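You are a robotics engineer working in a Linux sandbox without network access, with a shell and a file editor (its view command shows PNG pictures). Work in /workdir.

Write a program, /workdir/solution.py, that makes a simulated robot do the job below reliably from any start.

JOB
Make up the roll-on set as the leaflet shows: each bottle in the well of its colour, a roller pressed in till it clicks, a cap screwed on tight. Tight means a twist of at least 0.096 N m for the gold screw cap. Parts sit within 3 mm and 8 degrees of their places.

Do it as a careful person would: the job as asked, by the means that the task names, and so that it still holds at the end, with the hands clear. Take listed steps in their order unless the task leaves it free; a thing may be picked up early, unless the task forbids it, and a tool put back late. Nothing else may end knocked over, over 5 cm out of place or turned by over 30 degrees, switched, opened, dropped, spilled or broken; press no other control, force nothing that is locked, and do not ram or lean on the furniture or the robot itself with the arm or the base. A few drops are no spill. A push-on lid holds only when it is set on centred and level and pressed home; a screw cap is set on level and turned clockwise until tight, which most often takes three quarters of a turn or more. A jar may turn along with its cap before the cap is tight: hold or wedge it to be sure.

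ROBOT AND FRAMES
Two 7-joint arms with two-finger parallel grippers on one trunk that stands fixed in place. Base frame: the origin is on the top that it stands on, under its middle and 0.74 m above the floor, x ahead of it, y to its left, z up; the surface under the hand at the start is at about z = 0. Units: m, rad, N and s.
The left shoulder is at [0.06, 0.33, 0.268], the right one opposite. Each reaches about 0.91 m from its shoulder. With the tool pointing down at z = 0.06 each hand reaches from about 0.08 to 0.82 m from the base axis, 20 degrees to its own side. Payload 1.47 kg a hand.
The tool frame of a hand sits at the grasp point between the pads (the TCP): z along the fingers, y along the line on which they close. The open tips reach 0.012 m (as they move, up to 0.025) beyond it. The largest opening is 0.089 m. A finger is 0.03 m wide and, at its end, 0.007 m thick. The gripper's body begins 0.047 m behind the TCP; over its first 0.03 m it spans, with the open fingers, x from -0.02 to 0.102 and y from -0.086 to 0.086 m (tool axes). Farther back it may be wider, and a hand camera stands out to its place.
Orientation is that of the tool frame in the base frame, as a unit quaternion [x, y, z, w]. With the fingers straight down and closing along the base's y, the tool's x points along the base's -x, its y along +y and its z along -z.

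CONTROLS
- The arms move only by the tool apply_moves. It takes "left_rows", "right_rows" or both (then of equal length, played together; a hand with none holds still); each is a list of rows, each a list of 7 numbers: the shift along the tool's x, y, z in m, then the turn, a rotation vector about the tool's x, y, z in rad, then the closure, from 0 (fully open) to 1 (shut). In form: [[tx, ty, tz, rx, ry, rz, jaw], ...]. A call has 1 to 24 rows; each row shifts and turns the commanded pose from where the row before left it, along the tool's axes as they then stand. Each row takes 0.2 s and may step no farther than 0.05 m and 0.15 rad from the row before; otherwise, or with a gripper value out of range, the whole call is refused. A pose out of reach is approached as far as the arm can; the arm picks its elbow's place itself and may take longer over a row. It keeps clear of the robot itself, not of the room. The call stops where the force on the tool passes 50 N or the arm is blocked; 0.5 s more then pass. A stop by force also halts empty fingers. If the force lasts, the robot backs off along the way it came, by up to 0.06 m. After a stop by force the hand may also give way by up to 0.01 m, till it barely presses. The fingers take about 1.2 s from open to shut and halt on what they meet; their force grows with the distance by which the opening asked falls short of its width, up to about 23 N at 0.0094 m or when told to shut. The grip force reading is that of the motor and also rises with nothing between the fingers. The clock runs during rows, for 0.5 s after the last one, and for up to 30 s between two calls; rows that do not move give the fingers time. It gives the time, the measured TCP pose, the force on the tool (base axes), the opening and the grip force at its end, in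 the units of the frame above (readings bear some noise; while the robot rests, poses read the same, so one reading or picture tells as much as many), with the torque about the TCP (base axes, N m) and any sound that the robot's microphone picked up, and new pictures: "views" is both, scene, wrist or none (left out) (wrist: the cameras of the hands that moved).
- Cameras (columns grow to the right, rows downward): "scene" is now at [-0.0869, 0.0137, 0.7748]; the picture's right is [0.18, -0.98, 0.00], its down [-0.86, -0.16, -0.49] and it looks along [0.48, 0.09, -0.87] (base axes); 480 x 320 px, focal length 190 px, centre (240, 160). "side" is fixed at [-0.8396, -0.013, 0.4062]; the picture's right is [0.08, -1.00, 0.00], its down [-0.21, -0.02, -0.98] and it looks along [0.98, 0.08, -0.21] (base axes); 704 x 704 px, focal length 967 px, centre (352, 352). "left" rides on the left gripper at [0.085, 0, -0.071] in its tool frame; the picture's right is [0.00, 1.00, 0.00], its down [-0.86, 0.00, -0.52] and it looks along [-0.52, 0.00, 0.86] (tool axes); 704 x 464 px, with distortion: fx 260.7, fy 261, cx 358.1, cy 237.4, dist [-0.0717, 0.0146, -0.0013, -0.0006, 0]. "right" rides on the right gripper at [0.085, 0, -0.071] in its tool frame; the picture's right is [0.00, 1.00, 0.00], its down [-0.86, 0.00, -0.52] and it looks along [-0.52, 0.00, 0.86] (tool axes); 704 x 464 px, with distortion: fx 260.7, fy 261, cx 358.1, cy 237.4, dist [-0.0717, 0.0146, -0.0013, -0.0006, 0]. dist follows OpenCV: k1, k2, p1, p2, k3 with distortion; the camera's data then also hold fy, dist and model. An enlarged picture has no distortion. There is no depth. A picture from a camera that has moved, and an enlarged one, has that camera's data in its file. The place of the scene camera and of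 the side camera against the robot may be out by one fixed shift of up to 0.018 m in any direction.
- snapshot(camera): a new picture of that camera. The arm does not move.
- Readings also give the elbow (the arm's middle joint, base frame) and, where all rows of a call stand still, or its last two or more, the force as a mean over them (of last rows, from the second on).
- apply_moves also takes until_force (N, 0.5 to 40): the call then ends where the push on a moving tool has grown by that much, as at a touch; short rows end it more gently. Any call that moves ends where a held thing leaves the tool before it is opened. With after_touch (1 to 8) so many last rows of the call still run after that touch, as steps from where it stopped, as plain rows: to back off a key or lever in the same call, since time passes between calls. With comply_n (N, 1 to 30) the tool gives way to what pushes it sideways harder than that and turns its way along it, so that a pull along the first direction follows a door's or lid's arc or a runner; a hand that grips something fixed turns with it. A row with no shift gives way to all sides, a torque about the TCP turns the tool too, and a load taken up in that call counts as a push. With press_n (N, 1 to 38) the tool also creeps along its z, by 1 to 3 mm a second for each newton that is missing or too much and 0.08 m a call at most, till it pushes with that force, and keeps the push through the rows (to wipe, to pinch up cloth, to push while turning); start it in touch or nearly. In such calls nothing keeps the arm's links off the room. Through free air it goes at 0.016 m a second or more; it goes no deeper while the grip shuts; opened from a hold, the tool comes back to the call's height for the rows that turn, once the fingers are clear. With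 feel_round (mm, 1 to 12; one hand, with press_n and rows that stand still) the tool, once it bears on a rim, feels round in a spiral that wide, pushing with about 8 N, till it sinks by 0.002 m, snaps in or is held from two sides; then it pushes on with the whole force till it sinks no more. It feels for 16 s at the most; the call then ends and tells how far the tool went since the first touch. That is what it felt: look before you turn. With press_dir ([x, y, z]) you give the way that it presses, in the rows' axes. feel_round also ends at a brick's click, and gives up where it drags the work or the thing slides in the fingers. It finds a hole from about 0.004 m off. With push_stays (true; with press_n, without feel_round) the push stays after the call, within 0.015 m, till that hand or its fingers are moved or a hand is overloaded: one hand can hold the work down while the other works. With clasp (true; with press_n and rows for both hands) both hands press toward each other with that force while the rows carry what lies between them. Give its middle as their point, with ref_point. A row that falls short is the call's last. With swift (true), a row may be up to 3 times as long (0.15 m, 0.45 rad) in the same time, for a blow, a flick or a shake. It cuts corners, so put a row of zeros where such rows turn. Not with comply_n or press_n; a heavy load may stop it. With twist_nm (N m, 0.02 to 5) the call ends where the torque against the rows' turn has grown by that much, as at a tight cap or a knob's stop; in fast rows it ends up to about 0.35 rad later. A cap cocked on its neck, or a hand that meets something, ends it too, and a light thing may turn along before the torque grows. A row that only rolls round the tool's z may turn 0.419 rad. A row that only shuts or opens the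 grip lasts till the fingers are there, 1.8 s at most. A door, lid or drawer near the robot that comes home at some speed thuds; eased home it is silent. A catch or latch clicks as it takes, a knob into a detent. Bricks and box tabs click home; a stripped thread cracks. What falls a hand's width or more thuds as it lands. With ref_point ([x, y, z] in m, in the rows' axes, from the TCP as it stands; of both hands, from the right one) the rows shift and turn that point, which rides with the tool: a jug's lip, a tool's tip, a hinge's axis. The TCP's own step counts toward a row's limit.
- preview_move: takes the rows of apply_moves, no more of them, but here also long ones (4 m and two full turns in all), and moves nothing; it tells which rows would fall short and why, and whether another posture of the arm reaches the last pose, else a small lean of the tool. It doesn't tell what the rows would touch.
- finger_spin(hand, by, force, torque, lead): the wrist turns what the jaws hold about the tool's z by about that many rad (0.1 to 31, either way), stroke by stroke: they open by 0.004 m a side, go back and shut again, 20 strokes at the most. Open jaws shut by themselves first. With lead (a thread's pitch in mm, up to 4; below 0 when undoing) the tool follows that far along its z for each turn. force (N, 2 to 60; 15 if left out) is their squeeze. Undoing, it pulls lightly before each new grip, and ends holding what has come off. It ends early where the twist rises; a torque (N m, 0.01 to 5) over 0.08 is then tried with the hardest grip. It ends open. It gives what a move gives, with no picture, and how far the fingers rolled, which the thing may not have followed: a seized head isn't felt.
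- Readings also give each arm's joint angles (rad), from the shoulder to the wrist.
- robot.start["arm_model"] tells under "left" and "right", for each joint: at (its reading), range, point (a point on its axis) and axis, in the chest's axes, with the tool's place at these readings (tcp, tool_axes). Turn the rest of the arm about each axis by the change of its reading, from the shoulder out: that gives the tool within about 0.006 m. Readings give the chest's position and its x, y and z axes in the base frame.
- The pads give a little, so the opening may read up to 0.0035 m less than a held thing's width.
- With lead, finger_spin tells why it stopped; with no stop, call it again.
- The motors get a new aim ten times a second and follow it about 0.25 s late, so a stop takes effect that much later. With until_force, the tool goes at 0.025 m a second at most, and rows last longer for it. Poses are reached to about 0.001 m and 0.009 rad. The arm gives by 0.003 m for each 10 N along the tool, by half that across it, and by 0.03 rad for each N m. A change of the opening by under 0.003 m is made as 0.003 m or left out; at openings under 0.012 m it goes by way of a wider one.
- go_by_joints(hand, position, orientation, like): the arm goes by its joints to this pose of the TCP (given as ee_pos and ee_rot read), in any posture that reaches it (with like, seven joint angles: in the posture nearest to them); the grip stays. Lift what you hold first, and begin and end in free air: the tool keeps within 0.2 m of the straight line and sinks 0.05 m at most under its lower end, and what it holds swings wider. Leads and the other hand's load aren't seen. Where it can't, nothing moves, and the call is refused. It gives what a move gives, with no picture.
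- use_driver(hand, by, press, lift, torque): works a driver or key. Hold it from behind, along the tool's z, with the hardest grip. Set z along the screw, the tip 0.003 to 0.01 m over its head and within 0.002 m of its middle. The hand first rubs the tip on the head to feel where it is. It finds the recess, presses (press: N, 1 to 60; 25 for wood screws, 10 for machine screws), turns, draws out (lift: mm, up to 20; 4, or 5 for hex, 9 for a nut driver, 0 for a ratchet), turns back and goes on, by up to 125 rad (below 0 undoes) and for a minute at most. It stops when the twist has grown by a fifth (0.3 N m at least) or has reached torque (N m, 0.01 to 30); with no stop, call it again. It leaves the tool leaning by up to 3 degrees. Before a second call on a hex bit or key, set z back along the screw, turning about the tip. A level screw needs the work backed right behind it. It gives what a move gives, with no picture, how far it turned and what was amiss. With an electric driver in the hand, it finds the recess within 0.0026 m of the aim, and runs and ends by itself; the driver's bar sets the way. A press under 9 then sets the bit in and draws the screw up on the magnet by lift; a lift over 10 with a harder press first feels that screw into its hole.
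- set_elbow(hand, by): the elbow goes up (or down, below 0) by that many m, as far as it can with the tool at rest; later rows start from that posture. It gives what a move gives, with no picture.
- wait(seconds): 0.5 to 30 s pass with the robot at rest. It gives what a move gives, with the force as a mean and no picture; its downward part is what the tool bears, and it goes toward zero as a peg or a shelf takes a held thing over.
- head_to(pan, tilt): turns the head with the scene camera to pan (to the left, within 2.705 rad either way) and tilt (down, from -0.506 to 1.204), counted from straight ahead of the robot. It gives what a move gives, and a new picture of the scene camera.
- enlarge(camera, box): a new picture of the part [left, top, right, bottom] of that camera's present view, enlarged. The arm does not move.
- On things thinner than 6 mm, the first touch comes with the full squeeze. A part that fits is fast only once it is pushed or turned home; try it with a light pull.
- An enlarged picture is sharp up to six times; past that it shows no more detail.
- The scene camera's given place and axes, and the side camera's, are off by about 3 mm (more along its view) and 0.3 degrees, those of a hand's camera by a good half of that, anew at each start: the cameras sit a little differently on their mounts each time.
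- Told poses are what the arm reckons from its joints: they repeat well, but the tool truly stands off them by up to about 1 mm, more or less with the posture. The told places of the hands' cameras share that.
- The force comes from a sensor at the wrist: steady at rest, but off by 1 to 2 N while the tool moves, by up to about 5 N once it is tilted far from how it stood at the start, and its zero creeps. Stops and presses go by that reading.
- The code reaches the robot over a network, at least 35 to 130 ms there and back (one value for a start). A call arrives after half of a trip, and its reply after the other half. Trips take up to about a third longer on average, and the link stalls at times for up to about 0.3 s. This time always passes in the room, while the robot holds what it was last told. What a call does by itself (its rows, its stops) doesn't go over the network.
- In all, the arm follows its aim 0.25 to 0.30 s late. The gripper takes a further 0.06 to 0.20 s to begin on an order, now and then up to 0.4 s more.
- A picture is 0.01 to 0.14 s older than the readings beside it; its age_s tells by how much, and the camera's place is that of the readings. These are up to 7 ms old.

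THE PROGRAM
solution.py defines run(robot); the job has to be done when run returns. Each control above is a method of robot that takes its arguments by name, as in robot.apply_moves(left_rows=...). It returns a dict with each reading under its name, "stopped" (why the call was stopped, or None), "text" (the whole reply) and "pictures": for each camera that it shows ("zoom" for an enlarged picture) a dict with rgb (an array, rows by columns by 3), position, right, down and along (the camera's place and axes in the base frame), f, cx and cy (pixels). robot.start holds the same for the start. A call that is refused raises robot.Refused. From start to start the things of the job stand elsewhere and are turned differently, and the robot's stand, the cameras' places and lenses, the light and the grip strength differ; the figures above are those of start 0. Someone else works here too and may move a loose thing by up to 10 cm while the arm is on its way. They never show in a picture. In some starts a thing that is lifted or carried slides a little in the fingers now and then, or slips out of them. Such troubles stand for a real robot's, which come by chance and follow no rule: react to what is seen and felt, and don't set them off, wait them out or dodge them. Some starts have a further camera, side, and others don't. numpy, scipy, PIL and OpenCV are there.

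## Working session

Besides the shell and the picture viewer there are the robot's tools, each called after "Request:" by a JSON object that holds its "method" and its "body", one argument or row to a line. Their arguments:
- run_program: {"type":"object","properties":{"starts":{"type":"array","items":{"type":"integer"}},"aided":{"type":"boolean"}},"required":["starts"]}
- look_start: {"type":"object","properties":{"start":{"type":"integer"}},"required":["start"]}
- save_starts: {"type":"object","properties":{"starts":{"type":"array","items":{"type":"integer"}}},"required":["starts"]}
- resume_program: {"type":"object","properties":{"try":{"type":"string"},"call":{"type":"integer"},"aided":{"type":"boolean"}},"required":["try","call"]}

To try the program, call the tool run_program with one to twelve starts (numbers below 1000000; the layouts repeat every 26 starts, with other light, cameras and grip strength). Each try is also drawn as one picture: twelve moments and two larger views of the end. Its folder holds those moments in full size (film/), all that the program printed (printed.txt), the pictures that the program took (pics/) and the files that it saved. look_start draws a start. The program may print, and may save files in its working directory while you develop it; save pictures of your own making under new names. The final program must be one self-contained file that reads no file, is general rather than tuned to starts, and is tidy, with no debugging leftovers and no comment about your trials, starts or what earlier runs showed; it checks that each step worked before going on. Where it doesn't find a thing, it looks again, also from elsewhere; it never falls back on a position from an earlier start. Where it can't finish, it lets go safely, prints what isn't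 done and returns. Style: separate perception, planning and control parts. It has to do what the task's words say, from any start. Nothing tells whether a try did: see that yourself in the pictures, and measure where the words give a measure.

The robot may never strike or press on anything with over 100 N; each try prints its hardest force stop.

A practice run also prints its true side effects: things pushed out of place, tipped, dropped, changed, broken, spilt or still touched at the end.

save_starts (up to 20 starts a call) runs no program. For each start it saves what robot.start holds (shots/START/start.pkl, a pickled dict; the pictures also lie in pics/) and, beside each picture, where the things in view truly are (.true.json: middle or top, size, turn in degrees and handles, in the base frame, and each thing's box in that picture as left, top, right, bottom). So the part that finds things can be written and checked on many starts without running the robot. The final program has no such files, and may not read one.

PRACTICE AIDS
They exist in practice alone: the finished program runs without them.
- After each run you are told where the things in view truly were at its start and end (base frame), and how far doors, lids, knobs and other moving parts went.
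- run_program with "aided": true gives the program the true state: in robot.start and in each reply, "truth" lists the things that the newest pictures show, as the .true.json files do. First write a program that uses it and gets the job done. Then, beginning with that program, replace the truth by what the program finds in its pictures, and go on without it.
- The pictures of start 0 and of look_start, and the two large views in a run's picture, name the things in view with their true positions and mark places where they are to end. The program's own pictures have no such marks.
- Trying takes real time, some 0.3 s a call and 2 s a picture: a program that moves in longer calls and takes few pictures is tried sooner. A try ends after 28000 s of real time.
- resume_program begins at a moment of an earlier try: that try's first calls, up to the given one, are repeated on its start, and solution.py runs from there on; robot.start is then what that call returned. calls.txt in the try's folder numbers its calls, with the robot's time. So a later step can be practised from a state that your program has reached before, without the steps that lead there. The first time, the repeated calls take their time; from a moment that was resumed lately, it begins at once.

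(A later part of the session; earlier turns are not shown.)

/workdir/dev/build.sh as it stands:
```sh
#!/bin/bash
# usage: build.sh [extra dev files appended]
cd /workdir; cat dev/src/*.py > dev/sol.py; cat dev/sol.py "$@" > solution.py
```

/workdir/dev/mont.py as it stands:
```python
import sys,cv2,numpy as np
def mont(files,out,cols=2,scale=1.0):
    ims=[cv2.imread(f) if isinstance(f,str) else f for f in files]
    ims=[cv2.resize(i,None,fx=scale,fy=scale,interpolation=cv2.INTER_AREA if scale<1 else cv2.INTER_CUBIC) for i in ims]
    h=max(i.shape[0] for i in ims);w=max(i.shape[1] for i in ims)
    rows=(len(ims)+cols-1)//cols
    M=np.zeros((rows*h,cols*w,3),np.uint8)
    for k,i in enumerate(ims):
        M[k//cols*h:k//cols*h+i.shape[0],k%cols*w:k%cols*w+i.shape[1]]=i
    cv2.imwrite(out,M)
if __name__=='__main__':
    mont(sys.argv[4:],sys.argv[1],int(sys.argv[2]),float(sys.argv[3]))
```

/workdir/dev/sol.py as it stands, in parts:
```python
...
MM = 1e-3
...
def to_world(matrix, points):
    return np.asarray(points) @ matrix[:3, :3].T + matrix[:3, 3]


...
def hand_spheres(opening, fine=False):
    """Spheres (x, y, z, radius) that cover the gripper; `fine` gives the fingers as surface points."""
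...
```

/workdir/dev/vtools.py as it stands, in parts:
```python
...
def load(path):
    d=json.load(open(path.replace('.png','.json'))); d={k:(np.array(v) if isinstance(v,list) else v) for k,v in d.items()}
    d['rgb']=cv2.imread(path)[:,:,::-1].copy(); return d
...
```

```bash
cd /workdir; cat dev/src/75_fit.py; cat dev/log.py dev/full.py
```

```text
class Fitter:
    """Does the leaflet's three steps: seats a bottle, presses a roller in, screws a cap on."""

    SEARCH = np.array([(0, 0), (1, 0), (-1, 0), (0, 1), (0, -1), (2, 0), (-2, 0), (1.2, 1), (-1.2, -1), (1.2, -1), (-1.2, 1)])
    TIGHT, AIMED_TORQUE = 0.125, 0.14
    THREAD_ANGLE = 2 * np.pi * (CAP_LOOSE - CAP_HOME) / THREAD_PITCH

    def __init__(self, arms, planner, scene, handler):
        self.arms, self.planner, self.scene, self.handler = arms, planner, scene, handler
        self.lost_over = set()

    def set_in(self, colour, oil, height, rise, rim, entered):
        """Bring a part to its place `height` over the middle of an oil's bottle; return the hand and the tool's goal.

        A part that left the hand over this place may have fallen into it, so the hand first feels for it there.
        """
        if (colour, oil) in self.lost_over:
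            self.lost_over.remove((colour, oil))
            hand = self.handler.grope(Part(colour, self.scene.well(oil) @ pose(height * Z)))
            if hand:
                return hand, hand.aim
        hand = self.handler.fetch(colour)
        if colour == "gold":
            self.arms.park(self.arms.other(hand))
        try:
            goal = self.line_up(hand, oil, height, rise)
            self.feel_in(hand, goal, rim, entered)
        finally:
            if hand.load is None:
                self.lost_over.add((colour, oil))
        return hand, goal

    def line_up(self, hand, colour, height, rise):
        """Hover over a well and look; return the tool pose that puts the held part `height` over the bottle's middle."""
        scene, kind = self.scene, hand.load.kind

        def tools(well):
            yaws = np.arange(0, 360, 30 if kind.round else 90) * DEG
            return [well @ pose(height * Z, turn(Z, yaw)) @ inverse(hand.load.pose) for yaw in yaws]

        rated = [(tool, 2 * tool[:3, 0] @ scene.board[:3, 1]) for tool in tools(scene.well(colour))]
        tool, posture = self.planner.reach(hand.side, rated, hand.posture, hand.spheres(), back=rise)
        if tool is None:
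            raise Trouble(f"the {hand.side} hand cannot reach the {colour} well")
        self.arms.bring(hand, posture, backed_off(tool, rise))
        view = hand.zoom(hand.held().centre, 0.6 * kind.length + 0.008)
        view.screens = [hand.fingers()]
        held = fit_held(hand.held(), hand.pose, [view], spread((0.5, 0.3, 2), (0.5, 1, 0.5)))
        hand.load = Part(held.colour, inverse(hand.pose) @ held.pose)
        view = hand.zoom(scene.well(colour)[:3, 3], 0.075)
        view.screens = [hand.fingers(), held, *scene.fitted()]
        found = refine_stand([view], scene.board, scene.wells, close=True)
        if sorted(found.shares)[-2] < GOOD_SHARE:
            raise Trouble("the stand is not where it was")
        well = found.pose @ inverse(scene.board) @ scene.well(colour)
        scene.board = pose(found.pose[:3, 3] * (1, 1, 0), frame(Z, found.pose[:3, 0]))
        return min(tools(pose(well[:3, 3], scene.board[:3, :3])), key=lambda other: norm(rotation_between(tool, other)))

    def feel_in(self, hand, goal, rim, entered):
        """Lower the held part until it is no more than `entered` over its goal; from a rim, try a little to the side."""
        for offset in self.SEARCH * 2.2 * MM:
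            aim = goal @ pose((*offset, 0))
            hand.slide(shifted(aim, (rim + 0.012) * Z))
            hand.slide(shifted(aim, (rim - 0.002) * Z), until_force=2)
            hand.sink(4, floor=goal[2, 3] + entered)
            if hand.height_over(goal) < -0.008:
                raise Trouble(f"there is nothing under the {hand.load.name}")
            if hand.height_over(goal) < entered:
                return
            hand.slide(shifted(hand.aim, 0.012 * Z))
        raise Trouble(f"the {hand.load.name} did not go into its place")

    def leave(self, hand):
        hand.release()
        hand.slide(shifted(hand.aim, 0.06 * Z))

    def seat_bottle(self, oil):
        hand, goal = self.set_in(oil, oil, height=0, rise=0.105, rim=STAND_TOP - WELL_FLOOR, entered=0.011)
        hand.sink(6)
        if hand.height_over(goal) > 8 * MM:
            raise Trouble(f"the {oil} bottle stuck in its well")
        self.leave(hand)

    def press_roller(self, oil):
        hand, _ = self.set_in("pale", oil, height=ROLLER_HOME, rise=0.05, rim=0.0095, entered=0.0055)
        if not any(hand.press(force, 6) for force in range(9, 31, 3)):
            raise Trouble(f"the roller did not click into the {oil} bottle")
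        hand.slide(shifted(hand.aim, 0.004 * Z))
        self.leave(hand)

    def screw_cap(self, oil):
        hand, goal = self.set_in("gold", oil, height=CAP_LOOSE, rise=0.056, rim=0.017, entered=0.011)
        width, grip_height = CAPS.widths[0], CAPS.upper + tip_reach(CAPS.widths[0])
        place = to_world(goal, hand.load.centre)
        hand.release(0.010)
        hand.slide(pose(place + grip_height * Z, frame(-Z, goal[:3, 0])))
        turned = 0
        for _ in range(4):
            turned += hand.spin(1.2 * self.THREAD_ANGLE, self.AIMED_TORQUE)
            hand.grip(0)
            if not hand.holds(width):
                raise Trouble(f"the cap fell off the {oil} bottle")
            if hand.twist(self.TIGHT):
                if turned > 0.6 * self.THREAD_ANGLE:
                    return self.leave(hand)
                break
        hand.spin(-1.3 * self.THREAD_ANGLE, 0.3)
        hand.grasp(Part("gold", pose(grip_height * Z, turn(X, np.pi))), width)
        raise Trouble(f"the cap did not screw tight onto the {oil} bottle")


class Job:
    """Works through the leaflet, step by step, and recovers from what goes wrong."""

    ROUNDS, TRIES, MOST_SETBACKS = 3, 2, 20

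    def __init__(self, robot):
        self.hands = {side: Hand(robot, side) for side in OTHER}
        arms = {side: hand.arm for side, hand in self.hands.items()}
        self.scene = Scene(arms.values(), robot.start["head pan, tilt"][0])
        planner = Planner(arms, self.scene)
        self.arms = Arms(robot, self.hands, planner)
        self.surveyor = Surveyor(self.arms, planner, self.scene)
        self.handler = Handler(self.arms, planner, self.scene, self.surveyor)
        self.fitter = Fitter(self.arms, planner, self.scene, self.handler)
        self.steps = self.fitter.seat_bottle, self.fitter.press_roller, self.fitter.screw_cap
        self.failures, self.setbacks = (Trouble, robot.Refused, ValueError, cv2.error), 0

    def attempt(self, action, *arguments):
        """Do something, and tell whether it worked."""
        try:
            action(*arguments)
        except self.failures as trouble:
            print(f"Setback: {trouble}")
            self.setbacks += 1
            return False
        return True

    def do(self):
        if not any(self.attempt(self.surveyor.first_survey) for _ in range(3)):
            return
        for done, step in enumerate(self.steps):
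            for _, oil, _ in itertools.product(range(self.ROUNDS), OIL_COLOURS, range(self.TRIES)):
                if self.scene.stacks[oil] == done and self.setbacks < self.MOST_SETBACKS:
                    if self.attempt(step, oil):
                        self.scene.stacks[oil] += 1
                    else:
                        self.recover()

    def recover(self):
        """Draw the hands back, lay down what they hold, and look the table over anew."""
        for hand in self.hands.values():
            self.attempt(hand.rest)
            if hand.load is None:
                self.attempt(hand.release)
            if hand.pose[2, 3] < 0.2:
                self.attempt(hand.slide, backed_off(hand.aim, 0.06))
        self.attempt(self.handler.empty_hands)
        self.attempt(self.surveyor.second_survey)

    def finish(self):
        """Leave the hands empty and clear of the table, and report."""
        self.attempt(self.handler.empty_hands)
        for hand in self.hands.values():
            self.attempt(self.arms.park, hand)
        lacking = [f"{colour}: {', '.join(('bottle', 'roller', 'cap')[count:])}" for colour, count in self.scene.stacks.items() if count < 3]
        print(f"Not done - {'; '.join(lacking)}" if lacking else "The set is made up.")


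def run(robot):
    job = Job(robot)
    job.do()
    job.finish()
import time, pickle
np.set_printoptions(precision=4,suppress=True,linewidth=200)
T0=time.time(); RR=[None]
def note(*a):
    R=RR[0]
    with open('events.txt','a') as f: print('#%d t%.0f r%.0f'%(R.n,R.last['time'],time.time()-T0),*a,file=f)
class Logged:
    """dev: counts calls and prints stops and sounds"""
    def __init__(self,robot,verbose=False): self.r=robot; RR[0]=self; self.start=robot.start; self.Refused=robot.Refused; self.n=0; self.quiet=False; self.verbose=verbose; self.last=robot.start; self.truth=robot.start.get('truth')
    def __getattr__(self,name):
        f=getattr(self.r,name)
        def call(**k):
            try: rep=f(**k)
            except self.Refused as e:
                note('  refused',name,e)
                raise
            self.n+=1
            if 'time' in rep:
                self.last=rep; side=k.get('hand') or ('left' if 'left_rows' in k else 'right' if 'right_rows' in k else None)
                if side:
                    a={x:(np.round(v,3).tolist() if x in ('like','position') else np.round(np.sum(v,0)[:6],4).tolist()+[len(v),round(v[-1][6],2)] if 'rows' in x else v) for x,v in k.items() if x not in ('orientation','hand','press_dir')}
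                    with open('trace.txt','a') as t: print(self.n,rep['time'],name,side,a,'->',rep[side+'_ee_pos'],rep[side+'_joint angles'],rep[side+'_ft_force'],rep[side+'_opening'],rep['stopped'] or '',file=t)
            if rep.get('truth'): self.truth=rep['truth']
            snd=[l for l in rep['text'].split('\n') if 'sound' in l.lower() or 'hear' in l.lower()]
            if (rep.get('stopped') or snd) and not self.quiet: note('  %s: %s %s'%(name,(rep.get('stopped') or '').replace('; the commanded pose now lies on the row\'s line, as far along as the tool got','').replace('the force on the tool changed by as much as was asked','FORCE'),snd or ''))
            return rep
        return call
def things(R):
    t=R.truth; return t['things'] if isinstance(t,dict) else t
def true_near(R,p,word=''):
    T=[t for t in things(R) if word in t['name']]
    if not T: return None
    t=min(T,key=lambda t:norm(np.array(t['centre'])-p)); return (p-t['centre'])*1e3,t['tilt'],t['yaw']
def setup(robot):
    R=Logged(robot); hands={s:Hand(R,s) for s in OTHER}; A={s:h.arm for s,h in hands.items()}
    scene=Scene(A.values(),robot.start['head pan, tilt'][0]); P=Planner(A,scene); arms=Arms(R,hands,P); S=Surveyor(arms,P,scene); H=Handler(arms,P,scene,S)
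    return R,hands,scene,P,arms,S,H
def bare_hand(robot,side):
    R=Logged(robot); h=Hand.__new__(Hand); h.robot,h.side=R,side; h.read(robot.start); h.aim=h.pose; h.asked_opening=0; h.load=None
    return R,h
def tail(R): return ' | '.join(l for l in R.last['text'].split('\n') if not l.startswith(('left','right','chest','head','time')))

def checkpoint(R,hands,scene,name):
    parts=lambda L:[(p.colour,p.pose,p.flat) for p in L]
    st=dict(start=R.start,mast=scene.mast.pose,board=scene.board,wells=scene.wells,leaflet=scene.leaflet.pose,loose=parts(scene.loose),stacks=dict(scene.stacks),n=R.n,
        hands={s:dict(white=h.camera.white,offset=h.camera.offset,aim=h.aim,asked=h.asked_opening,load=h.load and (h.load.colour,h.load.pose)) for s,h in hands.items()})
    pickle.dump(st,open(f'ckpt_{name}.pkl','wb')); note('checkpoint',name,'call',R.n)
def restore(robot,path):
    st=pickle.load(open('/workdir/runs/'+path+'.pkl','rb'))
    class Shim:
        start=st['start']; Refused=robot.Refused
        def __getattr__(self,n): return getattr(robot,n)
    R,hands,scene,P,arms,S,H=setup(Shim()); R.n=st['n']
    scene.mast.pose=st.get('mast',scene.mast.pose)
    scene.board,scene.wells,scene.leaflet=st['board'],st['wells'],Body('leaflet',LEAFLET,st['leaflet'])
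    scene.loose=[Part(*p) for p in st['loose']]; scene.stacks={c:L if isinstance(L,int) else len(L) for c,L in st['stacks'].items()}
    rep=robot.start if 'left_ee_pos' in robot.start else R.wait(seconds=0.5)
    for s,h in hands.items():
        d=st['hands'][s]; h.read(rep); h.camera.white,h.camera.offset,h.aim,h.asked_opening=d['white'],d['offset'],d['aim'],d['asked']; h.load=d['load'] and Part(*d['load']); h.load_width=h.opening
    return R,hands,scene,P,arms,S,H
def explain(P,hand,other,q):
    sp=P.space(hand.side,hand.spheres()); c,r=sp.occupied(q); oc,orr=P.space(other.side,other.spheres()).occupied(other.posture); out={}
    for b in P.scene.robot_bodies:
        d=b.distance(c[2:])-r[2:]; out[b.name+'%.0f'%np.sign(b.centre[1])]=(round(d.min()*1e3),int(d.argmin()+2))
    d=norm(c[:,None]-oc)-r[:,None]-orr; out['other']=(round(d.min()*1e3),[int(i) for i in np.unravel_index(d.argmin(),d.shape)])
    return out
import traceback
RESUMES={469:'039_start73/ckpt_292',946:'039_start72/ckpt_503'}
MAX_REAL=3600; Job.MOST_SETBACKS=5
def instrument(R,job):
    global fit_held
    def truth_of(part):
        if not R.truth: return None
        word=part.kind.name if part.kind is not BOTTLES else part.colour+' roll'
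        T=[t for t in things(R) if word in t['name']]
        return min(T,key=lambda t:norm(np.array(t['centre'])-part.centre)) if T else None
    plain=fit_held; HELD=[]
    def fh(part,tool,views,freedom):
        got=plain(part,tool,views,freedom); t=truth_of(part); A=tool[:3,:3]
        note('  held',part.name,len(views),'fit',got and ((got.centre-part.centre)@A*1e3).round(1),got and round(((got.axis-part.axis)@A)@np.cross(Y,part.axis@A)/DEG,1),
             'true',t and (((np.array(t['centre'])-part.centre)@A*1e3).round(1),t['tilt'],round(angle_between(part.axis,Z)/DEG)))
        HELD.append(dict(n=R.n,colour=part.colour,pose=part.pose,tool=tool,truth=t,views=len(views),openings={s:h.opening for s,h in job.hands.items()},poses={s:h.pose for s,h in job.hands.items()},cams={s:(h.camera.white,h.camera.offset) for s,h in job.hands.items()}))
        pickle.dump(HELD,open('held.pkl','wb'))
        return got
    fit_held=fh
    def wrap(cls,name,before=None,after=None):
        f=getattr(cls,name)
        def g(*a,**k):
            if before: before(*a,**k)
            r=f(*a,**k)
            if after: after(r,*a,**k)
            return r
        setattr(cls,name,g)
    G={}
    def lined(goal,F,hand,colour,*a):
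        G['goal']=goal; t=truth_of(Part(colour,job.scene.well(colour))) if hand.load.kind is not BOTTLES else None
        note('  lined',hand.side,'well-true',t and ((to_world(goal,hand.load.centre)-t['centre'])[:2]*1e3).round(1),'dz %.1f'%((to_world(goal,hand.load.centre)[2]-job.scene.well(colour)[2,3]-a[0])*1e3))
    wrap(Fitter,'line_up',after=lined)
    wrap(Hand,'press',after=lambda r,h,f,rows: note('   press',f,((h.pose[:3,3]-G['goal'][:3,3])@G['goal'][:3,:3]*(1e3,1e3,-1e3)).round(1),h.force,r))
    wrap(Hand,'spin',after=lambda r,h,*a: note('   spin',r,((h.pose[:3,3]-G['goal'][:3,3])*1e3).round(1)))
    wrap(Hand,'twist',after=lambda r,h,*a: note('   twist',r,h.moment))
    wrap(Handler,'approach',before=lambda H,hand,pk: note(' pick',pk.part.name,pk.side,pk.use,pk.part.centre.round(3),'tilt %.0f flat %d cost %.1f open %.0f pitch %.0f lean %.0f back %.2f'%(angle_between(pk.part.axis,Z)/DEG,pk.part.flat,pk.cost,pk.opening*1e3,angle_between(pk.hold[:3,2],-Z)/DEG,angle_between(pk.tool[:3,2],-Z)/DEG,pk.back),pk.shove.round(3) if pk.use in (PUSH,ROLL) else ''))
    wrap(Handler,'confirmed',after=lambda r,H,hand,pk: r or note('  NOT AS THOUGHT','flipped' if any(p.colour==pk.part.colour for p in job.scene.loose) else 'gone'))
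    wrap(Handler,'seize',after=lambda r,H,hand,pk: note('  taken' if r else '  MISSED',hand.opening))
    wrap(Arms,'turn_head_from',after=lambda r,*a: note('  HEAD',R.last['head pan, tilt']))
    wrap(Handler,'lay_down',before=lambda H,hand: note(' lay down',hand.load.name))
    wrap(Surveyor,'survey',after=lambda r,S,colours,*a: note('surveyed',[(p.colour,p.centre.round(3).tolist(),round(angle_between(p.axis,Z)/DEG),int(p.flat)) for p in job.scene.loose if p.colour in colours]))
    def attempt(self,action,*arguments):
        if time.time()-T0>MAX_REAL: self.setbacks=99
        if action in self.steps: checkpoint(R,job.hands,job.scene,str(R.n)); note('STEP',action.__name__,*arguments)
        try: action(*arguments)
        except self.failures as trouble:
            self.setbacks+=1; print(f'#{R.n} Setback: {trouble}'); note('SETBACK',trouble,[f.name for f in traceback.extract_tb(trouble.__traceback__) if f.name not in 'g']); return False
        return True
    Job.attempt=attempt
def run(robot):
    RESUME=next((p for t,p in RESUMES.items() if abs(t-robot.start['time'])<3),None)
    if RESUME:
        R,hands,scene,P,arms,S,H=restore(robot,RESUME); job=Job(R)
        job.hands,job.scene,job.arms,job.surveyor,job.handler=hands,scene,arms,S,H; F=job.fitter=Fitter(arms,P,scene,H); job.steps=F.seat_bottle,F.press_roller,F.screw_cap
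        S.first_survey=lambda: None
    else:
        R=Logged(robot); job=Job(R)
    instrument(R,job)
    job.do(); job.finish(); note('END'); print('refusals',sum('refused' in l for l in open('events.txt'))); print('real %.0f s'%(time.time()-T0))
```

```bash
cd /workdir; cat dev/src/30_view.py dev/src/32_find.py
```

```text
# ======================================================================================
# PERCEPTION
# ======================================================================================

# A pixel has a colour where all of its margins are positive. After white balance, warm is
# log(red / green), yellow is log(green / blue), and light is log(green / the picture's usual green).
COLOUR_MARGINS = {
    "red": lambda warm, yellow, light: (warm - 0.58, 0.55 * warm - yellow + 0.05, yellow + 0.25, light + warm + 0.6),
    "green": lambda warm, yellow, light: (-warm - 0.22, yellow - 0.05, light + 1.4),
    "blue": lambda warm, yellow, light: (-yellow - 0.3, -warm + 0.02, light - yellow + 0.9),
    "purple": lambda warm, yellow, light: (-yellow - 0.25, warm - 0.1, light - yellow + 0.9),
    "gold": lambda warm, yellow, light: (yellow - 1.3 * warm - 0.2, warm + 0.12, light + 0.2 + yellow),
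    "pale": lambda warm, yellow, light: (0.105 - warm, warm + 0.12, 0.19 - np.abs(yellow), light + 0.2),
    "black": lambda warm, yellow, light: (-0.35 - light - 1.5 * warm,),
}
# Shaded and slanted faces take on the wood's hue. They count where they join a patch of the plain colour.
FAINT_MARGINS = {
    "red": lambda warm, yellow, light: (warm - 0.45 * yellow - 0.27, warm - 0.25, yellow + 0.25),
    "green": lambda warm, yellow, light: (0.4 * yellow - 0.08 - warm, 0.03 - warm, yellow - 0.03),
    "blue": lambda warm, yellow, light: (-yellow - 0.06, 0.25 - warm),
    "purple": lambda warm, yellow, light: (warm - yellow - 0.2, 0.05 - yellow, 0.1 - yellow - 0.4 * warm, warm),
    "pale": lambda warm, yellow, light: (0.35 - warm - yellow, 0.09 - warm + 0.4 * yellow, yellow + 0.1, light + 0.55),
}


@dataclass
class Camera:
    """What is known of a hand's camera: the colour of white in it, and how far it sits off its told place."""
    white: np.ndarray = field(default_factory=lambda: np.array([189.0, 170.0, 148.0]))
    offset: np.ndarray = field(default_factory=lambda: np.zeros(3))


class View:
    """A picture without lens distortion, with the place it was taken from.

    An outline is lost where one of the `screens` is before it or one of the like-coloured `backdrops` is behind it.
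    """

    def __init__(self, picture, camera):
        self.f, self.middle = picture["f"], np.array([picture["cx"], picture["cy"]]) - 0.5
        self.rgb = np.ascontiguousarray(picture["rgb"])
        if picture.get("dist") is not None:
            told, plain = (np.array([[self.f, 0, self.middle[0]], [0, fy, self.middle[1]], [0, 0, 1]])
                           for fy in (picture["fy"], self.f))
            self.rgb = cv2.undistort(self.rgb, told, np.array(picture["dist"], float), None, plain)
        axes = Rotation.from_matrix(np.column_stack([picture["right"], picture["down"], picture["along"]]))
        self.tool = pose(picture["position"], axes.as_matrix()) @ inverse(CAMERA_MOUNT)
        self.pose = self.tool @ shifted(CAMERA_MOUNT, camera.offset)
        self.white, self.size = camera.white, np.array(self.rgb.shape[1::-1])
        self.masks, self.screens, self.backdrops = {}, [], []

    @property
    def eye(self):
        return self.pose[:3, 3]

    def project(self, points):
        local = to_local(self.pose, points)
        return self.middle + self.f * local[..., :2] / np.maximum(local[..., 2:], 0.01)

    def pixel_size(self, point):
        return max(to_local(self.pose, point)[2], 0.01) / self.f

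    def on_level(self, pixels, height):
        """Where the rays through these pixels meet a level plane."""
        rays = (np.asarray(pixels, float) - self.middle) / self.f @ self.pose[:3, :2].T + self.pose[:3, 2]
        return self.eye + rays * (height - self.eye[2]) / np.minimum(rays[..., 2:], -1e-3)

    def shows(self, pixels, border=0):
        return ((pixels >= border) & (pixels <= self.size - 1 - border)).all(-1)

    def unscreened(self, points):
        rays = np.linspace(0, 0.08, 30)[:, None, None] * unit(self.eye - points)
        clear = np.ones(len(points), bool)
        for bodies, along in ((self.screens, points + rays), (self.backdrops, points - rays)):
            for body in bodies:
                clear &= body.distance(along).min(0) > -0.2 * MM
        return clear

    def logs(self):
        """The logarithms of the smoothed, white-balanced picture."""
        smooth = cv2.GaussianBlur(self.rgb.astype(np.float32), (0, 0), 1.0 if self.f > 400 else 0.6)
        return np.log(smooth / self.white.astype(np.float32) + 0.012)

    def mask(self, colour):
        """The patches of a colour, with their holes filled."""
        if colour not in self.masks:
            red, green, blue = cv2.split(self.logs())
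            wood = (red - green)[::4, ::4] > 0.12
            usual = np.median(green[::4, ::4][wood]) if wood.mean() > 0.05 else -0.8
            hues = red - green, green - blue, green - usual
            mask = (np.min(COLOUR_MARGINS[colour](*hues), axis=0) > 0).astype(np.uint8)
            if colour in FAINT_MARGINS and self.f > 400:
                _, labels = cv2.connectedComponents(mask | (np.min(FAINT_MARGINS[colour](*hues), axis=0) > 0))
                plain = np.bincount(labels.ravel(), mask.ravel()) > 0.3 * np.bincount(labels.ravel())
                mask |= plain[labels]
            if self.f > 400:
                mask = cv2.morphologyEx(cv2.medianBlur(mask, 3), cv2.MORPH_CLOSE, np.ones((3, 3)))
            patches = cv2.findContours(mask, cv2.RETR_EXTERNAL, cv2.CHAIN_APPROX_SIMPLE)[0]
            filled = [patch for patch in patches if colour != "pale" or cv2.contourArea(patch) < 0.1 * mask.size]
            self.masks[colour] = cv2.drawContours(mask, filled, -1, 255, cv2.FILLED) | mask * 255
        return self.masks[colour]

    def covered(self, bodies, margin=0):
        """The pixels that these bodies cover, widened by a margin in pixels."""
        mask = np.zeros(self.rgb.shape[:2], np.uint8)
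        for body in bodies:
            for piece in body.solid.pieces:
                points = to_world(body.pose, piece)
                if to_local(self.pose, points)[:, 2].max() > 0.01:
                    cv2.fillConvexPoly(mask, cv2.convexHull(self.project(points).round().astype(np.int32)), 1)
        return cv2.dilate(mask, np.ones((2 * margin + 1,) * 2)) > 0


def sample(image, pixels):
    return cv2.remap(image, pixels.astype(np.float32), None, cv2.INTER_LINEAR, borderMode=cv2.BORDER_REPLICATE)


def outline(view, solid, at, count=70):
    """Points on a solid's outline in a view, with their pixels and outward normals."""
    polygons = []
    for piece in solid.pieces:
        points = to_world(at, piece)
        pixels = view.project(points)
        ring = cv2.convexHull(pixels.astype(np.float32), returnPoints=False)[:, 0]
        ring = np.append(ring, ring[0])
        edges = np.diff(pixels[ring], axis=0)
        lengths = np.maximum(norm(edges), 1e-9)
        polygons.append((points[ring], pixels[ring[:-1]], edges[:, ::-1] * (1, -1) / lengths[:, None], lengths))
    spacing = max(polygon[3].sum() for polygon in polygons) / count
    found = []
    for i, (corners, _, normals, lengths) in enumerate(polygons):
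        ends = np.cumsum(lengths)
        along = np.arange(spacing / 2, ends[-1], spacing)
        edge = np.searchsorted(ends, along)
        points = corners[edge + 1] + ((ends[edge] - along) / lengths[edge])[:, None] * (corners[edge] - corners[edge + 1])
        pixels, outside = view.project(points), np.ones(len(points), bool)
        for _, starts, others, _ in polygons[:i] + polygons[i + 1:]:
            outside &= (pixels @ others.T - (starts * others).sum(1)).max(1) > 0.1 * spacing
        found.append((points[outside], pixels[outside], normals[edge[outside]]))
    return [np.vstack(column) for column in zip(*found)]


def nearest_edges(mask, pixels, normals, reach):
    """Along each normal, how far out the mask ends, and how cleanly; `reach` is in pixels."""
    steps, width = 10, 3
    spacing = max(reach / steps, 0.8)
    offsets = (np.arange(-steps - width, steps + width) + 0.5) * spacing
    profiles = sample(mask, pixels[:, None] + offsets[:, None] * normals[:, None]) / 255
    sums = np.hstack([np.zeros((len(pixels), 1)), np.cumsum(profiles, axis=1)])
    inside, outside = sums[:, width:-width] - sums[:, :-2 * width], sums[:, 2 * width:] - sums[:, width:-width]
    places = np.arange(-steps, steps + 1)
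    best = np.argmax((inside - outside) * np.exp(-0.5 * (places / steps) ** 2), axis=1)
    inside, outside = (side[np.arange(len(pixels)), best] for side in (inside, outside))
    return (places[best] + inside + outside - width) * spacing, np.maximum(inside - outside, 0) / width


@dataclass
class Fit:
    """A fitted pose, and in each view the share of its visible outline that lies on edges of the mask."""
    pose: np.ndarray
    shares: list

    @property
    def share(self):
        return float(np.mean(self.shares))


def fit(sightings, guess, spread, reaches, axes=np.eye(3)):
    """Move a pose until outlines match the masks.

    Each sighting is (view, colour, solid). `spread` is how far the pose may be from the guess, as
    three shifts and three turns along `axes`; `reaches` is how far each round looks for edges.
    Each view may be off sideways as a whole, the more the farther away it is, and its mask may be a
    little too wide or too narrow.
    """
    at, slips, slack = guess, np.zeros((len(sightings), 3)), []
    for view, _, _ in sightings:
        sideways = 0.15 * MM + 0.003 * abs(norm(view.eye - guess[:3, 3]) - 0.12)
        slack += [sideways, sideways, view.pixel_size(guess[:3, 3])]
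    stiffness = np.r_[spread, slack] ** -2.0
    for reach in reaches:
        strain = np.r_[(at[:3, 3] - guess[:3, 3]) @ axes, guess[:3, :3] @ rotation_between(guess, at) @ axes, slips.ravel()]
        matrix, pull, shares = np.diag(stiffness), -stiffness * strain, []
        for i, (view, colour, solid) in enumerate(sightings):
            size = view.pixel_size(at[:3, 3])
            points, pixels, normals = outline(view, solid, at)
            pixels = pixels + (slips[i, :2] + slips[i, 2] * normals) / size
            misses, clarity = nearest_edges(view.mask(colour), pixels, normals, reach / size)
            misses = misses * size
            tolerance = max(0.35 * reach, 0.8 * size)
            seen = view.shows(pixels, 2) & view.unscreened(points)
            weights = seen * clarity ** 2 / (1 + (misses / tolerance) ** 2) ** 2
            matches = seen * (clarity > 0.5) * np.exp(-0.5 * (misses / (1.5 * tolerance)) ** 2)
            shares.append(matches.sum() / max(seen.sum(), (0.3 if view.screens else 0.8) * len(seen)))
            across = np.column_stack([normals, -(normals * (pixels - view.middle)).sum(1) / view.f]) @ view.pose[:3, :3].T
            slopes = np.zeros((len(points), len(stiffness)))
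            slopes[:, :6] = np.hstack([across @ axes, np.cross(points - at[:3, 3], across) @ axes])
            slopes[:, 6 + 3 * i:9 + 3 * i] = np.column_stack([normals, np.ones(len(normals))])
            weights = weights * 12 / len(points) / (0.1 * reach + 0.3 * size) ** 2
            matrix += slopes.T * weights @ slopes
            pull += slopes.T * weights @ misses
        step = np.linalg.solve(matrix, pull)
        at = pose(at[:3, 3] + axes @ step[:3], turn(axes @ step[3:6], 1) @ at[:3, :3])
        slips += step[6:].reshape(-1, 3)
    return Fit(at, shares)


def spread(shift, turning):
    """How far a pose may move: three shifts in mm and three turns in degrees."""
    return np.r_[np.broadcast_to(shift, 3) * MM, np.broadcast_to(turning, 3) * DEG]


ROUGH = np.array([12, 10, 7, 5, 3]) * MM
FINE = np.array([5, 3, 2, 1.5, 1.2, 1.2]) * MM


def patches(view, colour, hidden=None):
    """The pixels of each patch of a colour."""
    mask = view.mask(colour) if hidden is None else view.mask(colour) * ~hidden
    _, labels, stats, _ = cv2.connectedComponentsWithStats(mask)
    return [np.argwhere(labels == label)[:, ::-1] for label in np.flatnonzero(stats[1:, cv2.CC_STAT_AREA] > 20) + 1]


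def facing_area(view, point, pixels):
    """The area, square to the line of sight at a point, that so many pixels cover."""
    local = to_local(view.pose, point)
    return pixels * (local[2] / view.f) ** 2 * local[2] / norm(local)


def well_frame(offset):
    return Solid(WELL_FRAME.corners + (offset, 0, 0))


def find_stand(view):
    """The board's pose and each colour's offset along it, from the row of four coloured well frames."""
    spots = []
    for colour in OIL_COLOURS:
        found = [(view.on_level(patch.mean(0), STAND_TOP), len(patch)) for patch in patches(view, colour)]
        sized = [(facing_area(view, point, area), point) for point, area in found]
        sized = sorted((pair for pair in sized if 0.0006 < pair[0] < 0.003), key=lambda pair: -pair[0])
        spots.append([point for _, point in sized[:5]])
    best, least = None, 0.006
    for row in itertools.product(*spots):
        row = np.array(row)
        middle = row.mean(0)
        along = np.linalg.svd(row - middle)[2][0]
        along = along if np.cross(Z, along) @ middle < 0 else -along
        offsets = WELL_OFFSETS[np.argsort(np.argsort(row @ along))]
        miss = norm(middle + np.outer(offsets, along) - row).max()
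        if miss < least:
            best, least = (pose(middle * (1, 1, 0), frame(Z, along)), dict(zip(OIL_COLOURS, offsets))), miss
    return best


def refine_stand(views, board, wells, close=False):
    """The board's pose from its well frames; a close view also tells how its height and level stand to the arm."""
    sightings = [(view, colour, well_frame(offset)) for view in views for colour, offset in wells.items()]
    freedom = spread((10, 10, 1.5), (0.25, 0.25, 5)) if close else spread((30, 30, 0.01), (0.01, 0.01, 10))
    found = fit(sightings, shifted(board, STAND_TOP * Z), freedom, np.r_[ROUGH, FINE[:5 if close else 2]])
    return Fit(found.pose @ pose(-STAND_TOP * Z), found.shares)


def white_of(view, board):
    """The colour of the stand's white marble in a view."""
    rim = [(u, v, STAND_TOP) for u in np.linspace(-0.13, 0.13, 60) for v in (-0.033, -0.029, 0.029, 0.033)]
    pixels = view.project(to_world(board, rim))
    colours = sample(view.rgb, pixels[view.shows(pixels)][None])[0].astype(float)
    return np.median(colours[colours.sum(1) >= np.median(colours.sum(1))], axis=0)


def find_leaflet(views, board):
    """The leaflet, from where its pale sheet ends against the wood behind the board."""
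    foot = np.array([(x, 0, 0) for x in np.linspace(-0.2, 0.2, 21)])
    sides = np.array([(x, -0.57 * z, z) for x in (-0.21, 0.21) for z in np.linspace(0.01, 0.08, 6)])
    inward = np.vstack([np.tile((0, -0.004, 0.007), (len(foot), 1)), -0.008 * np.sign(sides[:, :1]) * X])
    edge = np.vstack([foot, sides])
    grid = np.array(list(itertools.product(np.arange(-0.2, 0.2, 0.008), np.arange(-0.3, -0.07, 0.006), [0])))
    best, most = None, 0
    for yaw in np.arange(-20, 21, 2) * DEG:
        scores = np.zeros(len(grid))
        for view, side in itertools.product(views, (1, -1)):
            pixels = view.project(to_world(board, grid[:, None] + (edge + side * inward) @ turn(Z, yaw).T))
            scores += side * (sample(view.mask("pale"), pixels) * view.shows(pixels)).mean(1)
        if scores.max() > most:
            best, most = board @ pose(grid[scores.argmax()], turn(Z, yaw)), scores.max()
    if best is None:
        return None
    found = fit([(view, "pale", LEAFLET_FOOT) for view in views], best, spread((30, 30, 0.01), (0.01, 0.01, 10)), np.r_[ROUGH, FINE[:2]])
    return Body("leaflet", LEAFLET, found.pose) if max(found.shares) > 0.15 else None


def camera_offset(view, opening):
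    """How far the camera sits from its told place, judged by where it shows the fingertips."""
    found = fit([(view, "black", fingers(opening))], view.tool, spread(10, 0.01), np.r_[ROUGH[2:], FINE], view.tool[:3, :3])
    return -to_local(view.tool, found.pose[:3, 3]), found.share
```

```bash
cd /workdir; cat dev/src/34_parts.py dev/src/36_scene.py; cat dev/e14.py; cat dev/sub.py; cat dev/data.py; ls runs/046_start0 runs/046_start0/pics
```

```text
GOOD_SHARE = 0.6


def spots(view, colour, board, known):
    """The pixel of each patch on the table that could be a part of this colour and is none of the known bodies."""
    kind, found = KIND_OF_COLOUR[colour], []
    marble = [Body("stand", FURNITURE["stand"], board)] if kind is ROLLERS else []
    hidden = view.covered(known + marble, margin=2)
    if kind is not BOTTLES:
        hidden |= cv2.dilate(np.max([view.mask(oil) for oil in OIL_COLOURS], axis=0), np.ones((5, 5))) > 0
    for patch in patches(view, colour, hidden):
        middle = patch.mean(0)
        point = view.on_level(middle, 0.02)
        size = facing_area(view, point, len(patch)) / (kind.widths[2] * kind.length)
        if FURNITURE["table"].distance(to_local(board, point[None]))[0] > 0.021 or not 0.25 < size < 4:
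            continue
        if kind is BOTTLES or size < 1.6:
            found.append(middle)
        else:
            along = (patch - middle) @ np.linalg.eigh(np.cov(patch.T))[1][:, 1]
            found += [patch[side * along > 0].mean(0) for side in (-1, 1)]
    return found


def resting_height(kind, rotation):
    return -(kind.solid.corners @ rotation[2]).min()


def resting_rotations(kind):
    """Ways in which a part can stand or lie, spaced closely enough for a fit to reach those between."""
    for tilt in kind.rests:
        if abs(np.sin(tilt)) > 0.1:
            yaws = np.arange(0, 180 if kind is CAPS else 360, 45)
        else:
            yaws = (0,) if kind.round else (0, 30, 60)
        yield from (turn(Z, yaw * DEG) @ turn(Y, tilt) for yaw in yaws)


def loose_spread(kind, shift, turning):
    """The spread of a pose along the part's own axes; a round part need not turn about its axis."""
    return spread(shift, (turning, turning, 0.01 if kind.round else turning))


def look_alikes(kind, at):
    """Poses whose outline may pass for that of the given one."""
    level = frame(at[:3, 2], X + 0.1 * Z if abs(at[2, 2]) > 0.9 else Z)[:, 1]
    yield from (pose(at[:3, 3], turn(level, angle * DEG) @ at[:3, :3]) for angle in (-25, 25))
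    if kind is BOTTLES:
        yield at @ pose(rotation=turn(Z, 45 * DEG))
        yield at @ pose((0, 0, -0.011), turn(X, np.pi))
    if kind is ROLLERS:
        yield at @ pose((0, 0, -0.004), turn(X, np.pi))


def improved(kind, sightings, found):
    """The best fit among a given one and those that start from its look-alikes."""
    for _ in range(3):
        others = [fit(sightings, at, loose_spread(kind, 8, 20), np.r_[ROUGH[2:4], FINE], at[:3, :3])
                  for at in look_alikes(kind, found.pose)]
        best = max(others, key=lambda other: other.share)
        if best.share < found.share + 0.015:
            break
        found = best
    return found


def identify(colour, view, pixel, views, board):
    """The part that makes a patch at a pixel of one view, and how well it fits the views that show its place."""
    kind, place = KIND_OF_COLOUR[colour], view.on_level(pixel, 0.02)
    views = [other for other in views if other.shows(other.project(place), 0.02 / other.pixel_size(place))]
    sightings = [(other, colour, kind.shell) for other in views]
    if not sightings:
        return None, 0
    fits, levels = [], [BOARD_TOP / 2]
    if FURNITURE["stand"].distance(to_local(board, view.on_level([pixel], STAND_TOP + 0.01)))[0] < 0.015:
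        levels += [WELL_FLOOR, STAND_TOP]
    for level, rotation in itertools.product(levels, resting_rotations(kind)):
        guess = pose(view.on_level(pixel, resting_height(kind, rotation) + level), rotation)
        fits.append(fit(sightings, guess, spread((20, 20, 6), (15, 15, 40)), ROUGH))
    fits = [fit(sightings, rough.pose, loose_spread(kind, 6, 20), FINE, rough.pose[:3, :3])
            for rough in sorted(fits, key=lambda rough: -rough.share)[:4]]
    best = max(fits, key=lambda found: found.share)
    best = improved(kind, sightings, best) if best.share > 0.35 else best
    if best.share < GOOD_SHARE and max(best.shares) < GOOD_SHARE + 0.15:
        return None, 0
    return right_way_round(at_rest(Part(colour, best.pose), sightings, best.share, board), views), best.share


def at_rest(part, sightings, share, board):
    """The part laid flat on the surface under it, if the views agree with that; else as it is."""
    kind, tilt = part.kind, angle_between(part.axis, Z)
    rest = min(kind.rests, key=lambda rest: abs(rest - tilt))
    standing = abs(np.sin(rest)) < 0.1
    axis = np.cos(rest) * Z + np.sin(rest) * unit(part.axis * (1, 1, 0))
    rotation = frame(axis, part.pose[:3, 0] if standing else Z)
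    under = to_local(board, part.centre * (1, 1, 0))[None]
    level = max(solid.high[2] for name, solid in FURNITURE.items() if name == "table" or solid.distance(under)[0] < 1e-6)
    height = level + resting_height(kind, rotation)
    racked = kind is ROLLERS and rest == 0 and level == RACK_TOP
    if racked:
        height = level - FLANGE_UNDERSIDE
    if abs(rest - tilt) > (15 if standing else 7) * DEG or abs(height - part.centre[2]) > 6 * MM:
        return part
    found = fit(sightings, pose((*part.centre[:2], height), rotation), flat_spread(3), FINE)
    return Part(part.colour, found.pose, flat=True) if racked or found.share > share - (0.12 if standing else 0.05) else part


def flat_spread(shift):
    return spread((shift, shift, 0.3), (0.3, 0.3, 10))


def right_way_round(part, views, doubt=0.0):
    """Caps and standing rollers have much the same outline from both ends: turn them as their ends show."""
    evidence = mouth_evidence if part.kind is CAPS else ball_evidence if part.kind is ROLLERS else None
    if evidence and sum(evidence(view, part.pose) for view in views) < -doubt:
        return Part(part.colour, part.pose @ pose(rotation=turn(X, np.pi)), part.flat)
    return part


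def end_rings(view, at, height, radii):
    """Pixels of rings on the end of a part that faces the camera, and how squarely its top faces it."""
    toward = unit(to_local(at, view.eye))[2]
    rings = [[r * heading(a) + np.sign(toward) * height * Z for a in np.arange(40) * 9 * DEG] for r in radii]
    return view.project(to_world(at, rings)), toward


def ball_evidence(view, roller):
    """How much a view speaks for a standing roller's glinting ball being where its pose has it (below 0: against)."""
    pixels, toward = end_rings(view, roller, 11 * MM, np.array([0.8, 1.8, 2.8]) * MM)
    if abs(roller[2, 2]) < 0.9 or not view.shows(pixels).all() or (sample(view.mask("pale"), pixels) > 0).mean() < 0.7:
        return 0.0
    contrast = np.ptp(np.percentile(sample(view.logs(), pixels).mean(-1), (20, 80)))
    return toward * abs(toward) * np.clip(np.log(contrast / 0.15 + 1e-3), -1, 1)


def mouth_evidence(view, cap):
    """How much a view speaks for the cap's open end being where its pose has it (below 0: against)."""
    pixels, toward = end_rings(view, cap, CAP.high[2], (8 * MM, 11 * MM))
    if not view.shows(pixels).all() or (sample(view.mask("gold"), pixels[1:]) > 0).mean() < 0.7:
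        return 0.0
    inner, rim = sample(view.logs(), pixels)
    contrast = np.percentile(norm(inner - rim), 60)
    return -toward * abs(toward) * np.clip(np.log(contrast / 0.45 + 1e-3), -1, 1)


def refit(part, view):
    """The part as a close view shows it, or None if it is not where it was."""
    freedom = flat_spread(3) if part.flat else spread((2.5, 2.5, 2), 4)
    found = fit([(view, part.colour, part.kind.shell)], part.pose, freedom, FINE)
    if found.share < GOOD_SHARE or norm(found.pose[:3, 3] - part.centre) > 5 * MM:
        return None
    return Part(part.colour, found.pose, part.flat)


def fit_held(part, tool, views, freedom):
    """A part that a tool holds, as far as the views show it. It may have swung, or slid down or toward the fingertips."""
    sightings = [(view, part.colour, part.kind.shell) for view in views]
    down, along = tool[:3, 1] * tool[2, 1] - Z, tool[:3, 2]
    small = [slide * down for slide in np.array([0, 4, 8]) * MM]
    large = [slide * way for slide in np.arange(0.006, 0.4 * part.kind.length, 0.005) for way in (down, along)]
    for slides, most in ((small, 0.45), (large, GOOD_SHARE)):
        best = None
        for slide in slides:
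            found = fit(sightings, shifted(part.pose, slide), freedom, np.r_[ROUGH[2:], FINE], tool[:3, :3])
            if min(found.shares) > most:
                best, most = Part(part.colour, found.pose), min(found.shares) + 0.06
        if best:
            return best
    return part


def clash(part, other):
    """Whether two findings cannot both be true: they share a place, or are bottles of one colour."""
    return other.distance(part.centre[None])[0] < 0.003 or part.kind is BOTTLES and part.colour == other.colour


def find_parts(colours, stations, board, known):
    """The parts of these colours; each station is a wide view and the enlarged views taken with it."""
    shares = {}
    for colour, (wide, _), _ in itertools.product(colours, stations, range(2)):
        for pixel in spots(wide, colour, board, known + list(shares)):
            place = wide.on_level(pixel, 0.02)
            views = [min(zooms, key=lambda zoom: norm(zoom.project(place) - zoom.size / 2)) for _, zooms in stations if zooms]
            part, share = identify(colour, wide, pixel, views, board)
            rivals = [other for other in known + list(shares) if part and isinstance(other, Part) and clash(part, other)]
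            if part and all(other.colour == colour and shares.get(other, 1) < share for other in rivals):
                shares = {other: its_share for other, its_share in shares.items() if other not in rivals} | {part: share}
    return list(shares)


class Scene:
    """What is known of the table: the furniture, the loose parts and how many parts are fitted in each well."""

    def __init__(self, arms, head_pan):
        self.mast = Body("mast", MAST, pose(rotation=turn(Z, head_pan)))
        self.robot_bodies = [self.mast] + [arm.foot for arm in arms]
        self.board, self.wells = None, {}
        self.leaflet = Body("unseen things", UNSEEN, np.eye(4))
        self.loose = []
        self.stacks = dict.fromkeys(OIL_COLOURS, 0)

    def furniture(self):
        if self.board is None:
            return [self.leaflet, *self.robot_bodies]
        return [Body(name, solid, self.board) for name, solid in FURNITURE.items()] + [self.leaflet, *self.robot_bodies]

    def fitted(self):
        return [Part(colour, self.well(oil) @ pose(height * Z)) for oil, count in self.stacks.items()
                for colour, height in ((oil, 0), ("pale", ROLLER_HOME), ("gold", CAP_HOME))[:count]]

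    def bodies(self, but=None):
        return self.furniture() + self.fitted() + [part for part in self.loose if part is not but]

    def known(self):
        """The bodies that stay put and whose colours could be taken for those of a loose part."""
        frames = [Body("well frame", well_frame(offset), shifted(self.board, STAND_TOP * Z)) for offset in self.wells.values()]
        return frames + [self.leaflet, *self.robot_bodies, *self.fitted()]

    def backdrops(self, colour):
        """The large bodies against which a part of this colour does not stand out."""
        return [self.leaflet, Body("stand", FURNITURE["stand"], self.board)] if colour == "pale" else []

    def well(self, colour):
        """The pose of a bottle that stands in the well of a colour."""
        return self.board @ pose((self.wells[colour], 0, WELL_FLOOR + BOTTLES.length / 2))


def run(robot):
    R,h=bare_hand(robot,'left'); out=[]
    h.asked_opening=FULL_OPENING; h.slide(pose((0.33,0.19,0.40),frame(-Z,-X)))
    cam=robot.start['pictures']['side']; A=np.column_stack([cam['right'],cam['down'],cam['along']])
    def shot():
        l=(to_world(h.pose,(0,0,-0.06))-cam['position'])@A; c=np.array([cam['cx'],cam['cy']])+cam['f']*l[:2]/l[2]
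        p=robot.enlarge(camera='side',box=np.r_[c-95,c+95].round().astype(int).tolist())['pictures']['zoom']; out.append((p,h.pose,h.opening))
    for op in (FULL_OPENING,0.066,0.044,0.022,0):
        h.grip(op); shot()
    h.slide(h.aim@pose(rotation=turn(Z,1.57))); shot()
    pickle.dump(out,open('shots.pkl','wb'))
def sub(f,a,b):
    f='/workdir/dev/src/'+f; s=open(f).read(); assert s.count(a)==1,(f,a,s.count(a)); open(f,'w').write(s.replace(a,b))
import sys,glob,json,pickle; sys.path.insert(0,'/workdir/dev')
from sol import *
from vtools import load
from mont import mont
np.set_printoptions(precision=4,suppress=True,linewidth=200)
def folder(n): return [f for f in sorted(glob.glob(f'/workdir/runs/0*_start{n}')) if f.split('/')[-1][:3] in ('009','010','011')][0]
def survey(n):
    d=folder(n); L=pickle.load(open(d+'/log.pkl','rb'))
    files=[f for f in sorted(glob.glob(d+'/pics/*.png')) if '/000_' not in f]
    assert len(files)==len(L['log']),(len(files),len(L['log']))
    return L['things'],[dict(kind=e[0],side=e[1],file=f,thing=e[3] if len(e)>3 else None) for f,e in zip(files,L['log'])]
def view(f,cam=None): return View(load(f),cam or Camera())
def true_frames(things):
    stand=[t for t in things if 'stand' in t['name']][0]; leaf=[t for t in things if 'leaflet' in t['name']][0]
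    B=pose(np.array(stand['centre'])*(1,1,0),turn(Z,45*DEG))
    LR=turn(Z,(leaf['yaw']+180)*DEG); L=pose(np.array(leaf['centre'])*(1,1,0)+LR@(0,0.0965,0),LR)
    return B,L
def bgr(v): return v.rgb[:,:,::-1].copy()

def overlay(v,items,im=None,col=(0,255,0),s=1):
    im=cv2.resize(bgr(v),None,fx=s,fy=s,interpolation=cv2.INTER_CUBIC) if im is None else im
    for solid,at in items:
        p,px,n=outline(v,solid,at,140)
        for q in px[v.shows(px)]: cv2.circle(im,tuple(((q+0.5)*s*16-8).astype(int)),10,col,-1,cv2.LINE_AA,4)
    return im
PAINT={'red':(0,0,255),'green':(0,255,0),'blue':(255,0,0),'purple':(255,0,255),'gold':(0,255,255),'pale':(255,255,255),'black':(90,90,0)}
def painted(v):
    im=bgr(v)//3
    for c in ('pale','black','gold','red','green','blue','purple'): im[v.mask(c)>0]=PAINT[c]
    return im
runs/046_start0:
calls.txt
film
film.png
pics
printed.txt
shots.pkl
solution.py
trace.txt

runs/046_start0/pics:
000_left.json
000_left.png
000_right.json
000_right.png
000_scene.json
000_scene.png
000_side.json
000_side.png
003_zoom.json
003_zoom.png
005_zoom.json
005_zoom.png
008_zoom.json
008_zoom.png
010_zoom.json
010_zoom.png
012_zoom.json
012_zoom.png
015_zoom.json
015_zoom.png
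```

```bash
cd /workdir/dev; export OMP_NUM_THREADS=1 OPENBLAS_NUM_THREADS=1; cat > t42.py <<'E'
from data import *
S=pickle.load(open('/workdir/runs/046_start0/shots.pkl','rb'))
ims=[]
import sys
sh=np.array(eval(sys.argv[1])) if len(sys.argv)>1 else np.zeros(3)
for p,T,op in S:
    A=np.column_stack([p['right'],p['down'],p['along']])
    im=cv2.resize(np.ascontiguousarray(p['rgb'][:,:,::-1]),None,fx=1,fy=1)
    im=np.clip(255*(im/255.)**0.6,0,255).astype(np.uint8)
    sp=hand_spheres(op,fine=True)
    c=(to_world(T,sp[:,:3])+sh*MM-p['position'])@A
    px=np.array([p['cx'],p['cy']])+p['f']*c[:,:2]/c[:,2:]
    for q,r,z in zip(px,sp[:,3],c[:,2]):
        cv2.circle(im,tuple((q*16-8).astype(int)),max(int(r*p['f']/z*16),12),(0,255,0),1,cv2.LINE_AA,4)
    ims.append(im); print(im.shape,op,p['f']/c[0,2]*MM)
cv2.imwrite('m1.png',np.vstack([np.hstack(ims[:3]),np.hstack(ims[3:])]))
E
cat sol.py | head -0; ./build.sh; python t42.py
```

```text
(704, 704, 3) 0.0888 3.1378862193835917
(704, 704, 3) 0.066 3.1378862193835917
(704, 704, 3) 0.0439 3.1378862193835917
(704, 704, 3) 0.0221 3.1378862193835917
(704, 704, 3) 0.0 3.1378862193835917
(704, 704, 3) 0.0 3.207815777618965
```

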